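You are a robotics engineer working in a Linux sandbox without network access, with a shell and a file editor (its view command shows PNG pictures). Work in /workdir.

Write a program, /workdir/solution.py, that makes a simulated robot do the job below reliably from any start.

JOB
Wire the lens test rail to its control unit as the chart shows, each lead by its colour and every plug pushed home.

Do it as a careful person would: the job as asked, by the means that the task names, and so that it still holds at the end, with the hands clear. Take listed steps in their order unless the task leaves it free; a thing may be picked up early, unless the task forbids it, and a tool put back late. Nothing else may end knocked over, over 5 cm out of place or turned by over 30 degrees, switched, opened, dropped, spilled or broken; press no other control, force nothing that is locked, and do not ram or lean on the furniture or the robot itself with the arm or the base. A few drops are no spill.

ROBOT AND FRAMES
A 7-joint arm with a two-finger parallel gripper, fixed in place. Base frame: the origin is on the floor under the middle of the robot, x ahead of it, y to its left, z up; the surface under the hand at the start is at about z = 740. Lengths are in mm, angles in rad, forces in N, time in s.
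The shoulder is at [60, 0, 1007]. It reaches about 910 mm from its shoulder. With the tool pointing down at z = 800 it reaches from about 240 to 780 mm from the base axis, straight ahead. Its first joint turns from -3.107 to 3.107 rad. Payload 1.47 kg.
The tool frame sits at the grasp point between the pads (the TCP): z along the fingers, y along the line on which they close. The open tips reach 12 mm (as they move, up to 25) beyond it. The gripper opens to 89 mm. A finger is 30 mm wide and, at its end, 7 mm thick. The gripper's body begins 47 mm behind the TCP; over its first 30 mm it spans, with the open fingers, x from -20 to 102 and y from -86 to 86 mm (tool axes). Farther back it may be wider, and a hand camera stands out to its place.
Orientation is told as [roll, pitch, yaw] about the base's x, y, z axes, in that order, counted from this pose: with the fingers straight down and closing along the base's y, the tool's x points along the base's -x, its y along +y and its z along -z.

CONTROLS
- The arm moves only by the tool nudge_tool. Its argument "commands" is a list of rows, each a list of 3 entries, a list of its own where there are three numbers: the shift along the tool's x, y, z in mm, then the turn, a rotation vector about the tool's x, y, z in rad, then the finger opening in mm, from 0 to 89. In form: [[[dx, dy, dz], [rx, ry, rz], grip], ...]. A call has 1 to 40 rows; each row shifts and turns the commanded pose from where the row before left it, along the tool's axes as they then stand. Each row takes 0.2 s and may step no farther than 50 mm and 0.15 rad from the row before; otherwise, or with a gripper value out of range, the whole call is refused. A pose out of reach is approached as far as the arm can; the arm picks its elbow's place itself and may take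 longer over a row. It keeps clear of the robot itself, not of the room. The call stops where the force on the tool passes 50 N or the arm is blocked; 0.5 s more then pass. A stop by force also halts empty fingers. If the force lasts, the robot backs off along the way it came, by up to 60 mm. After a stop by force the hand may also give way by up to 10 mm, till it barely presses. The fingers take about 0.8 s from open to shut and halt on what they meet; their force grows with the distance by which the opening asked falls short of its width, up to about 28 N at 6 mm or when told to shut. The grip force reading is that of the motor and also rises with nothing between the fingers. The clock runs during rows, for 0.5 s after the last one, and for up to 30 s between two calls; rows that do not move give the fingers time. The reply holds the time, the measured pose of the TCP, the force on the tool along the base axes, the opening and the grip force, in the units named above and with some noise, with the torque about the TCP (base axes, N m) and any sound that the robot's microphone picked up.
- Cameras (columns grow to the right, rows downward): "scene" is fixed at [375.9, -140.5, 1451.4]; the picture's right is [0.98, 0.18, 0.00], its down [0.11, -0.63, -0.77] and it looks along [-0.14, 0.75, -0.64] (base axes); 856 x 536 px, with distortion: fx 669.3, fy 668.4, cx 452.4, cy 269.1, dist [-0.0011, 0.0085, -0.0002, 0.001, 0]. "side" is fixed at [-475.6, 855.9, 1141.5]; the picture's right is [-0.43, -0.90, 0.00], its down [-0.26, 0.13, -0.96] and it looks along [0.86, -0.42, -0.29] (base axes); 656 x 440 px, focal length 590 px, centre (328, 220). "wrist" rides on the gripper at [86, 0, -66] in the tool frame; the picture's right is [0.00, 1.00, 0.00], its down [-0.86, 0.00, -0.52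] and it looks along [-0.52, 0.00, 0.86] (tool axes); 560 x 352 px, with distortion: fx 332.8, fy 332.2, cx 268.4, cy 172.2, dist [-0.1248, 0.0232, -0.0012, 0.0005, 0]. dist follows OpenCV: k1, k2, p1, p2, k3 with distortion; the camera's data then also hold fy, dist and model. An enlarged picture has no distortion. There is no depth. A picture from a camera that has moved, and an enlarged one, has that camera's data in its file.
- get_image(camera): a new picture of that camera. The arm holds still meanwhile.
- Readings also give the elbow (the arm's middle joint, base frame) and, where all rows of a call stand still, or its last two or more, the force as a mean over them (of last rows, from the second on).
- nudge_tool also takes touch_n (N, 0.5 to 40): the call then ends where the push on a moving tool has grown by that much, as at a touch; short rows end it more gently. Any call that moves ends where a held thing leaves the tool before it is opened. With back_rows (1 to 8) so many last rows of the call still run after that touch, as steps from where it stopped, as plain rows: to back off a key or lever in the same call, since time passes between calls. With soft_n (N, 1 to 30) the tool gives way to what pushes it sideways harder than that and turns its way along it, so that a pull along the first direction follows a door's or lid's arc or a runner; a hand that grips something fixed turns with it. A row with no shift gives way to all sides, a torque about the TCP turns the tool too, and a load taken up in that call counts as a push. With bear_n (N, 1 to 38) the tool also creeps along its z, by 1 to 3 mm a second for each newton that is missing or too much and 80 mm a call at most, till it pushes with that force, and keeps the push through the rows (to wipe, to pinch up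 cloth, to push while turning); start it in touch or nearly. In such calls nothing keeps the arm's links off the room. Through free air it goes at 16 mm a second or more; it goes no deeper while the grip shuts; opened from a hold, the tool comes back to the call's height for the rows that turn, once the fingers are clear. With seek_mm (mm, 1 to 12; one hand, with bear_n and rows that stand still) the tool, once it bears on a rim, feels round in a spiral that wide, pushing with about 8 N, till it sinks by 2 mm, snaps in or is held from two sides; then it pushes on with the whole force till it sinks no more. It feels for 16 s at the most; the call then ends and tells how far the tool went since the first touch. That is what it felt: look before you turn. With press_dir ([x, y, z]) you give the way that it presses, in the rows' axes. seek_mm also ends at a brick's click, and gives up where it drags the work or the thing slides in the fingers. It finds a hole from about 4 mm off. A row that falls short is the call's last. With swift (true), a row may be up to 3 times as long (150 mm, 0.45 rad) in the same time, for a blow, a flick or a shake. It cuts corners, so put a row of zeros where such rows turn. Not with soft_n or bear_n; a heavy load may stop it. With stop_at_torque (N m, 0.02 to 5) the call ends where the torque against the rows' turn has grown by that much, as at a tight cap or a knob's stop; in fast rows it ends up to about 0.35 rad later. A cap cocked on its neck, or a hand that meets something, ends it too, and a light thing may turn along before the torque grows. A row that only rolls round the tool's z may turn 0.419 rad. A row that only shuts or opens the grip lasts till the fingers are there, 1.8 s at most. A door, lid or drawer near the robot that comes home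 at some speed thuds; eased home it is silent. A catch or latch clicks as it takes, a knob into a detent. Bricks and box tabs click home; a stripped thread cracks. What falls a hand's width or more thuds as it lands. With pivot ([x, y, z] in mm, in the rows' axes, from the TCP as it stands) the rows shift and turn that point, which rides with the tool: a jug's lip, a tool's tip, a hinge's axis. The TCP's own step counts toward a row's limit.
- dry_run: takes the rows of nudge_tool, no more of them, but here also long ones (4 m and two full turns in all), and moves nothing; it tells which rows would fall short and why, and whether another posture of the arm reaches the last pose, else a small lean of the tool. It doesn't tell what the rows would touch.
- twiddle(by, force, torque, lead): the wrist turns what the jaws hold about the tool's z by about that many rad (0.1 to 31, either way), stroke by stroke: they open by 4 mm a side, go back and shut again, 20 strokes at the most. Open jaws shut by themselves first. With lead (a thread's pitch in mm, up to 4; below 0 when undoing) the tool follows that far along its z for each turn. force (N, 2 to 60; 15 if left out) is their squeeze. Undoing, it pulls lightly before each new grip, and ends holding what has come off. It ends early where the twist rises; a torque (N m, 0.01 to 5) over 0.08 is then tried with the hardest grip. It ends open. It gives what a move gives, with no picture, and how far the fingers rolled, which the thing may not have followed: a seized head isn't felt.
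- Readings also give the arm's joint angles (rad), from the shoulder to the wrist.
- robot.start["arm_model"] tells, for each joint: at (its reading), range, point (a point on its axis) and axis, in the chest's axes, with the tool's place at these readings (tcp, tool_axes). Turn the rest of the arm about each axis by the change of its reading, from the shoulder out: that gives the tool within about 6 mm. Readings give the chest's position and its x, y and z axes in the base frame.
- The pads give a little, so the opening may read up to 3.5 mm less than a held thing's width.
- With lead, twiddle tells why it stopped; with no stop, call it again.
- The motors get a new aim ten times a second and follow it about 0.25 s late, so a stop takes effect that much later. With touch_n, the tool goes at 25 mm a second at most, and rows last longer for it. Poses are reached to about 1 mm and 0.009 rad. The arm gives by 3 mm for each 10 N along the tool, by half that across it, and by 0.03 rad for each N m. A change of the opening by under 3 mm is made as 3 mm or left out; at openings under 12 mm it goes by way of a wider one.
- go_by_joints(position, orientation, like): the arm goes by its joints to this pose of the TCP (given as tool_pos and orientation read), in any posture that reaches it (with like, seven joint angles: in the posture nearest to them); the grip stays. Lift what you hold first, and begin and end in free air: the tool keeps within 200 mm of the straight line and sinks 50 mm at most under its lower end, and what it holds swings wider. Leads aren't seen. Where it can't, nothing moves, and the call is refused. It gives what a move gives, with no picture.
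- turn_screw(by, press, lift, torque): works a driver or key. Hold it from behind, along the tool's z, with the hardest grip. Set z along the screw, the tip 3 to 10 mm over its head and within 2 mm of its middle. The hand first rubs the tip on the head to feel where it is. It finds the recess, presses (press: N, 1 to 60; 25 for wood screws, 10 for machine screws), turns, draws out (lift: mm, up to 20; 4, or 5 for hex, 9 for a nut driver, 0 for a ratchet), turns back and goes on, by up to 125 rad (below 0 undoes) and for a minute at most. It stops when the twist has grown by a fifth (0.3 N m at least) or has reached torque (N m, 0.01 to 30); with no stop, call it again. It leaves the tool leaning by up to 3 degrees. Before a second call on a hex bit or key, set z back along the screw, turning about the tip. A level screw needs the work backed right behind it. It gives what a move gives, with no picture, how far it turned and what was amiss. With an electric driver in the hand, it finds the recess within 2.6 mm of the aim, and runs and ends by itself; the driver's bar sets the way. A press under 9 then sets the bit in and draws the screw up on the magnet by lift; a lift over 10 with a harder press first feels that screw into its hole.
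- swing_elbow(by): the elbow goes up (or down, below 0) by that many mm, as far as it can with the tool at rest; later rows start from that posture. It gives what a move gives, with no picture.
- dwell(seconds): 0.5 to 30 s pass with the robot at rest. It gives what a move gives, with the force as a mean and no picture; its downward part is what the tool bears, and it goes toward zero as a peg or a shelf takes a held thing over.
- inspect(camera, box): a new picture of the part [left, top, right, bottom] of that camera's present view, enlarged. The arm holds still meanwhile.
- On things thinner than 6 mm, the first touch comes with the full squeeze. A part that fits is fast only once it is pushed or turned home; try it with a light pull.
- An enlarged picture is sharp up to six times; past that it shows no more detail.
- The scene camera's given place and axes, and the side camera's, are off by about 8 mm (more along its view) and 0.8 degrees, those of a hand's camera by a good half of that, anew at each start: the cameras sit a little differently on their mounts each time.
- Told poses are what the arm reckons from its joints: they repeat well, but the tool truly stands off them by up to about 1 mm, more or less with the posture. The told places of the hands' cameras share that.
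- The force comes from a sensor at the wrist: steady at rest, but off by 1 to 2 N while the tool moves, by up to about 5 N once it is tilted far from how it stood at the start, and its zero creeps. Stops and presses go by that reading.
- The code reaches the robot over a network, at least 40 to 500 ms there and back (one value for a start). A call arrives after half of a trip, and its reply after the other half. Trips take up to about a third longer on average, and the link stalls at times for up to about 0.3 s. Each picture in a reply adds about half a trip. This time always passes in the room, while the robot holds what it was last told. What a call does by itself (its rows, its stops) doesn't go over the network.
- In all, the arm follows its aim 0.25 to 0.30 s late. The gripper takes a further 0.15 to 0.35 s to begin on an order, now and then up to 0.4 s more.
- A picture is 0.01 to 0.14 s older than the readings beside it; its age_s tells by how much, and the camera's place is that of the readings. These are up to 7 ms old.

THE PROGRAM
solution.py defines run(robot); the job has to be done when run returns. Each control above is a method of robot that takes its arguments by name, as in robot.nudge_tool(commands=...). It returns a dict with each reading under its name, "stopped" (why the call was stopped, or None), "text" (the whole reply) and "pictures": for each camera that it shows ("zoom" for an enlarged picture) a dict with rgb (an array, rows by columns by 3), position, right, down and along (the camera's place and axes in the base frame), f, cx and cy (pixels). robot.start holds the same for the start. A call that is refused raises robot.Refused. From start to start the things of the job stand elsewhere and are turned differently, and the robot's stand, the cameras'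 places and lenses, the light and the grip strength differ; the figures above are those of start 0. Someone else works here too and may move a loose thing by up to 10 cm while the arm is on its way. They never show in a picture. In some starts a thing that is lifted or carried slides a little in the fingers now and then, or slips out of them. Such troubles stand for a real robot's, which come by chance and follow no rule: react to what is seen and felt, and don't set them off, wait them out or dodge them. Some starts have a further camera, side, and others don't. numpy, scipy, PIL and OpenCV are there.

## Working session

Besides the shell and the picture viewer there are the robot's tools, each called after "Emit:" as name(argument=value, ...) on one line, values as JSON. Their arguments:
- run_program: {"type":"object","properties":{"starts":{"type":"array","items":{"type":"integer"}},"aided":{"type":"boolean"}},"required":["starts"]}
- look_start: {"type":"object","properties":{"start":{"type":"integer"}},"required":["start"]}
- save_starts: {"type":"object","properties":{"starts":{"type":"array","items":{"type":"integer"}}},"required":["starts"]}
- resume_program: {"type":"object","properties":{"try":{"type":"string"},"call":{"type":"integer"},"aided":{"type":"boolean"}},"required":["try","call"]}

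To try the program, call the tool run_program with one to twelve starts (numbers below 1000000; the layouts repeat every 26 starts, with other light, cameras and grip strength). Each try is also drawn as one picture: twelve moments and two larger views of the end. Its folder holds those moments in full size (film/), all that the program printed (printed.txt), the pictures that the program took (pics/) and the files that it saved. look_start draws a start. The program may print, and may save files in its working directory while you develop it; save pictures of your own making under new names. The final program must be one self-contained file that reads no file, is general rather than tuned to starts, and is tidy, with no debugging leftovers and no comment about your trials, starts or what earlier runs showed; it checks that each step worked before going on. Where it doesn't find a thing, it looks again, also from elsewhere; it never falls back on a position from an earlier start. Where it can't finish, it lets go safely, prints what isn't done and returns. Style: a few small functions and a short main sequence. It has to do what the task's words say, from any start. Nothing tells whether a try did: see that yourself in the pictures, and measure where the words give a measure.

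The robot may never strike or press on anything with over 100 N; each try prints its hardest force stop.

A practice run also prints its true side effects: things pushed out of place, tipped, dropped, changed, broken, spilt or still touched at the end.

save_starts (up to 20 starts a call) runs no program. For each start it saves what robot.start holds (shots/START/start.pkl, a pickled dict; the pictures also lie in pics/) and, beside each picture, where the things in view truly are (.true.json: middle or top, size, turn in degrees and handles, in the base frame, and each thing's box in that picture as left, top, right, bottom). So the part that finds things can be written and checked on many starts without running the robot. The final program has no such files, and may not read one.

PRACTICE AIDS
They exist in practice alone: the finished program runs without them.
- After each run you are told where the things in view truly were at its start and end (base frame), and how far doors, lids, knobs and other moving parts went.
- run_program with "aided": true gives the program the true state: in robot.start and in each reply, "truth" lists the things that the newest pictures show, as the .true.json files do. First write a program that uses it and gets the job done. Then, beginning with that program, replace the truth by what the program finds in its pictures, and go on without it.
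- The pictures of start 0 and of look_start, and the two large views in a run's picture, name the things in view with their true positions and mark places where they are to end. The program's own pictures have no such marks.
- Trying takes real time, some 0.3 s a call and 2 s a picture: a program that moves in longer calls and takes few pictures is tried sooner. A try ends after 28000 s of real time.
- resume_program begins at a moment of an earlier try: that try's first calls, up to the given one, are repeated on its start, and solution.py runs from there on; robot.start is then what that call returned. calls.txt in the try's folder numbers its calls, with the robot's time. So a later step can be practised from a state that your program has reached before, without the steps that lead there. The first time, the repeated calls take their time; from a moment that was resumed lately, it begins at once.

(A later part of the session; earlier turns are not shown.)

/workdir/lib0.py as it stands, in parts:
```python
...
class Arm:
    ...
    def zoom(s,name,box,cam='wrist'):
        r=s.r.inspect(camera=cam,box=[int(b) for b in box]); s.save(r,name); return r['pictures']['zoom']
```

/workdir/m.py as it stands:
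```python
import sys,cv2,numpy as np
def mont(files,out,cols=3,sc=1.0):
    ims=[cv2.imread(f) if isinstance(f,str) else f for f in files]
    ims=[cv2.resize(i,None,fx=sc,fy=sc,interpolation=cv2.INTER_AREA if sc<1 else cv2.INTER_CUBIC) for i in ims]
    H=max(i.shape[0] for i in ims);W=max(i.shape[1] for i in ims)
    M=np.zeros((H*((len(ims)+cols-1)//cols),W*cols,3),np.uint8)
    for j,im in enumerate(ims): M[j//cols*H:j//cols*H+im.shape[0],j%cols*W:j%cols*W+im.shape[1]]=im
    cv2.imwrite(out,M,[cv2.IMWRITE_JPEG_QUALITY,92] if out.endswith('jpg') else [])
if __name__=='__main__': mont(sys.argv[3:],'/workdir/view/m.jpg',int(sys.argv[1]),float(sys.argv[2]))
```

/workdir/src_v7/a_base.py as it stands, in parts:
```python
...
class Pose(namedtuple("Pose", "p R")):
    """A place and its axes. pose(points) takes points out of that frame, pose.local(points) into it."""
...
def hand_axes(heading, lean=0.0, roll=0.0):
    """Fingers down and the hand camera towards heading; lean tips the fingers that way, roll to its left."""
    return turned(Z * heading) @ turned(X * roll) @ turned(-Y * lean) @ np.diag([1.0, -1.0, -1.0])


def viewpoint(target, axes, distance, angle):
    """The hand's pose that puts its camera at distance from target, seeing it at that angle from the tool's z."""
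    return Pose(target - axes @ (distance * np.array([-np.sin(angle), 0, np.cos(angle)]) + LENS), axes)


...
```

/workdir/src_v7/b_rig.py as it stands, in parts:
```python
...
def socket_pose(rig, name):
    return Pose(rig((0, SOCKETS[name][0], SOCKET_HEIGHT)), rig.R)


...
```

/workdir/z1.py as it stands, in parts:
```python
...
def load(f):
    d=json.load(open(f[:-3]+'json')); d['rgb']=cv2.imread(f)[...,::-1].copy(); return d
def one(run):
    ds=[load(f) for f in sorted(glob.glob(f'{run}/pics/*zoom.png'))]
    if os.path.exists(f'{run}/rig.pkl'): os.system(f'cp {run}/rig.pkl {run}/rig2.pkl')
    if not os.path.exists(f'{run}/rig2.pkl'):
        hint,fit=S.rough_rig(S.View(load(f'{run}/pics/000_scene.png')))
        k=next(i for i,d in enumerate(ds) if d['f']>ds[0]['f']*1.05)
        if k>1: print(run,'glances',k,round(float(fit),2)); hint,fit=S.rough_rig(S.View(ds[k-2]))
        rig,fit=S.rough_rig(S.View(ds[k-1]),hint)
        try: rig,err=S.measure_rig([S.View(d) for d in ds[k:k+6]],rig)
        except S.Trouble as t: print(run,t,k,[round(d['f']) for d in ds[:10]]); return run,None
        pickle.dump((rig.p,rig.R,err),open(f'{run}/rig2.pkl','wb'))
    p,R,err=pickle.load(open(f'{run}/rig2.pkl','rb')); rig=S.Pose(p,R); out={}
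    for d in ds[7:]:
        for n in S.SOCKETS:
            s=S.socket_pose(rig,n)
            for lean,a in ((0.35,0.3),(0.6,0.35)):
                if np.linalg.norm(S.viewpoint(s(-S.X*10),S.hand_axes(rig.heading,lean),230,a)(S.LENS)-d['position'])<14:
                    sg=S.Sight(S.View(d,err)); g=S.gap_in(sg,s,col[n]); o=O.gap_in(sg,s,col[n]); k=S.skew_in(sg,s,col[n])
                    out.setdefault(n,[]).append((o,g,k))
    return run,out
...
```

View /workdir/view/m.jpg

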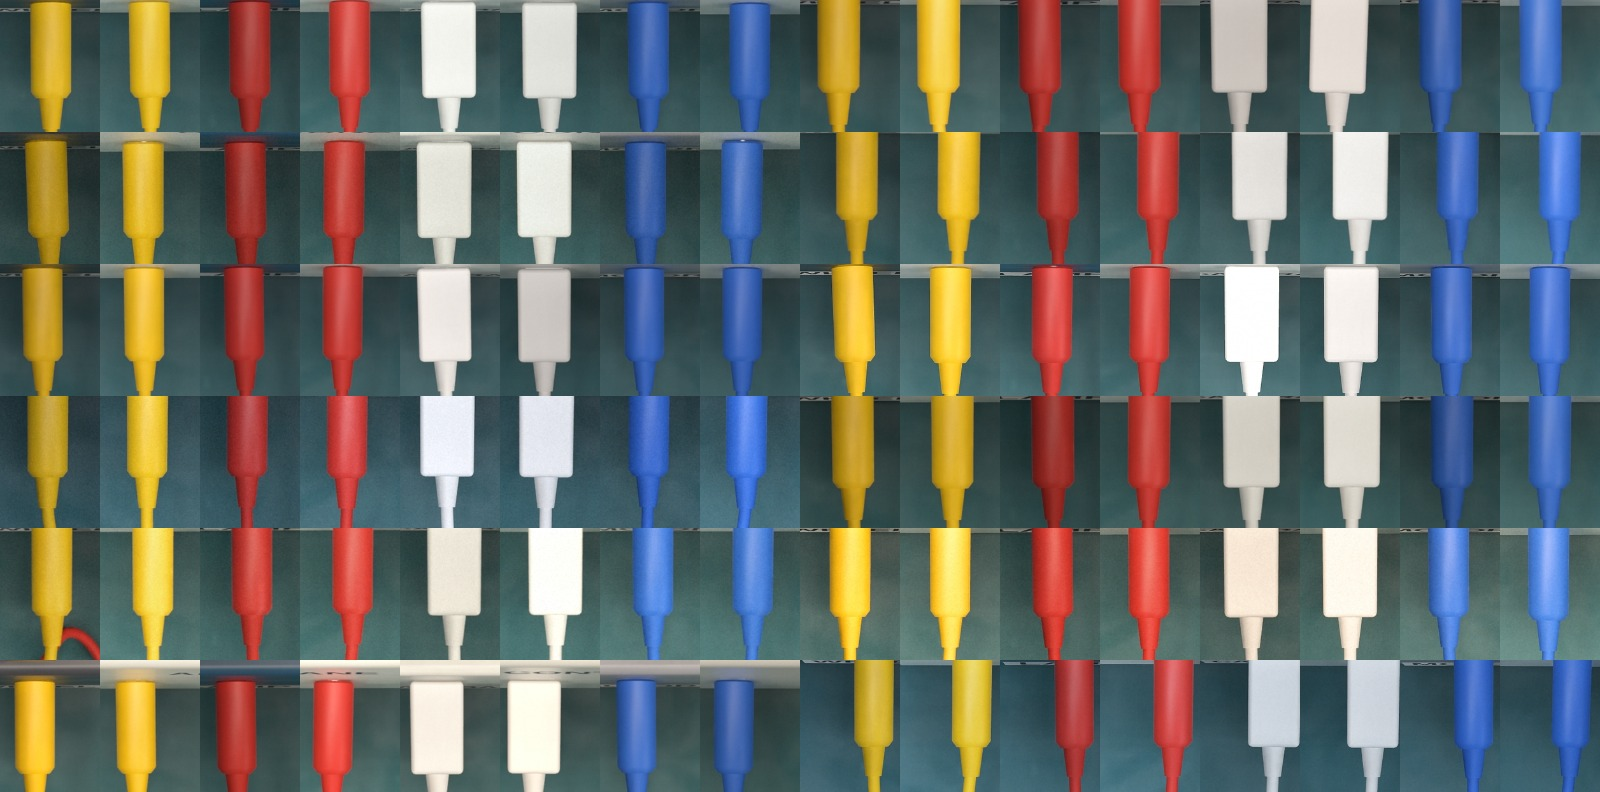

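```bash
cd /workdir && cat > z4.py <<'EOF'
from z1 import *
from m import mont
ims=[]
for s in (2608,7818,31214):
    run=f'runs/041_start{s}'; ds=[load(f) for f in sorted(glob.glob(f'{run}/pics/*zoom.png'))]
    insp=[int(l.split()[0]) for l in open(f'{run}/calls.txt') if 'inspect' in l]
    p,R,err=pickle.load(open(f'{run}/rig2.pkl','rb')); rig=S.Pose(p,R)
    for i,d in enumerate(ds):
        for n in S.SOCKETS:
            if i>8 and np.linalg.norm(S.viewpoint(S.socket_pose(rig,n)(-S.X*10),S.hand_axes(rig.heading,0.6),230,0.35)(S.LENS)-d['position'])<14:
                print(s,n,insp[i-4:i+3])
                for j in (i-3,i-2,i-1,i+1,i+2):
                    im=ds[j]['rgb'][...,::-1]; h,w=im.shape[:2]; k=min(340/w,220/h)
                    im=cv2.resize(im,None,fx=k,fy=k); im=cv2.copyMakeBorder(im,0,220-im.shape[0],0,340-im.shape[1],0)
                    cv2.putText(im,f'{s}:{insp[j]}',(5,212),0,0.6,(255,0,255),2); ims.append(im)
mont(ims,'view/m.jpg',5,0.9)
EOF
python3 z4.py
```

```text
2608 PORT 3 [58, 70, 73, 74, 77, 86, 98]
2608 MOTOR [102, 105, 114, 122, 125, 128, 129]
2608 PORT 4 [300, 301, 304, 320, 323, 326, 327]
7818 MOTOR [125, 128, 137, 145, 148, 151, 152]
31214 WHEEL [135, 151, 160, 168, 171, 174, 175]
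```

View /workdir/view/m.jpg

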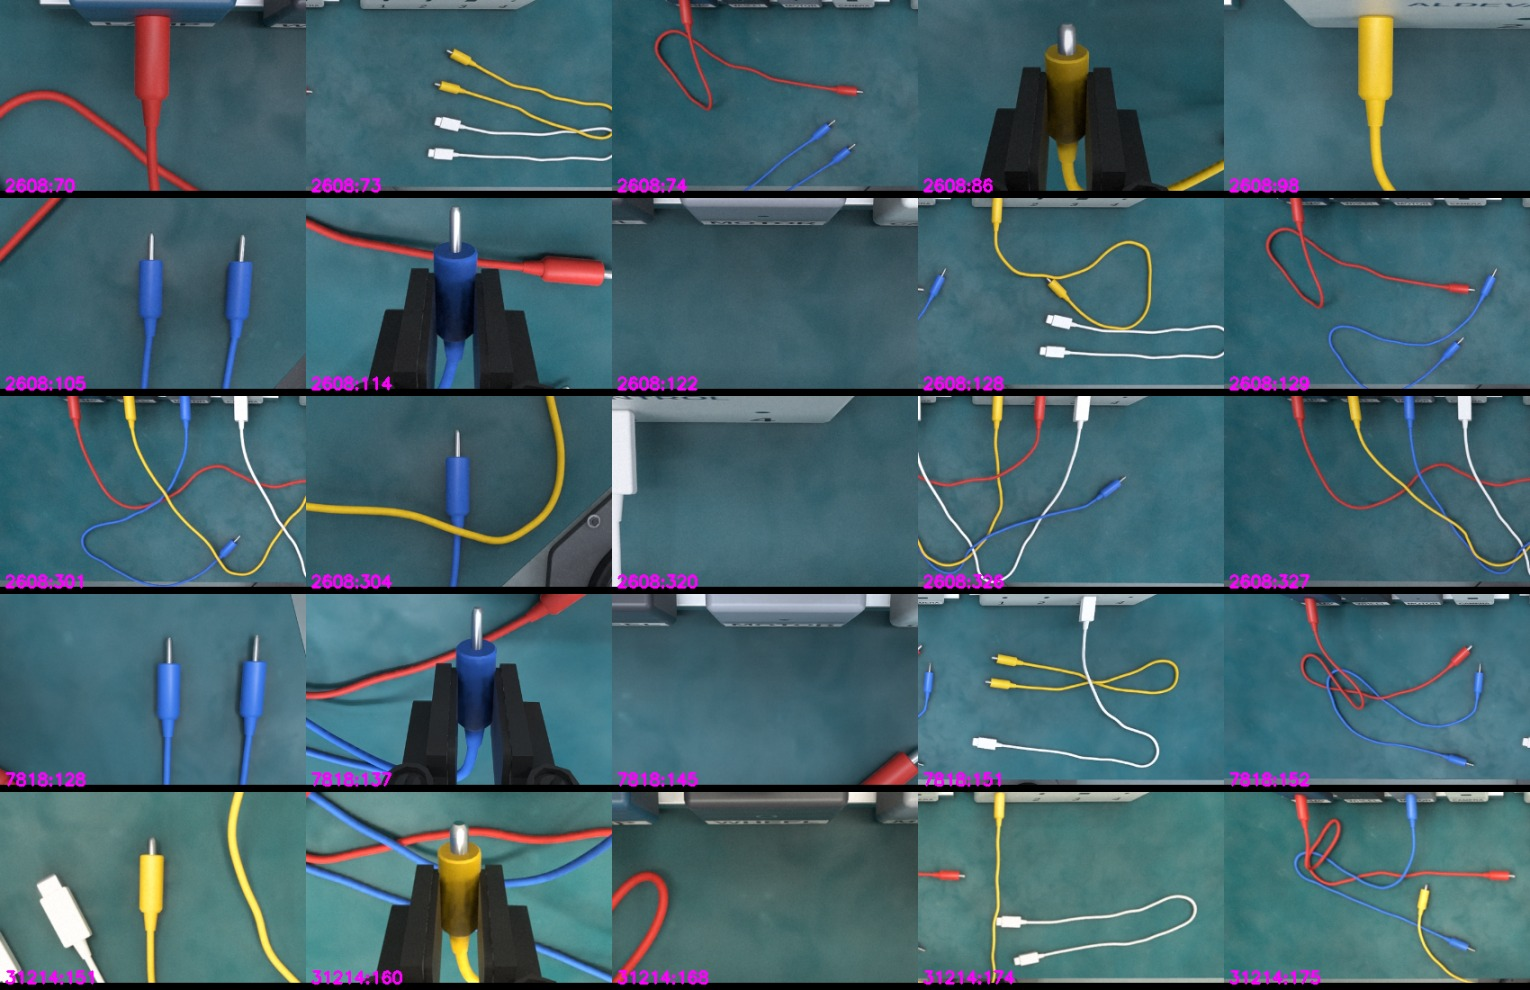

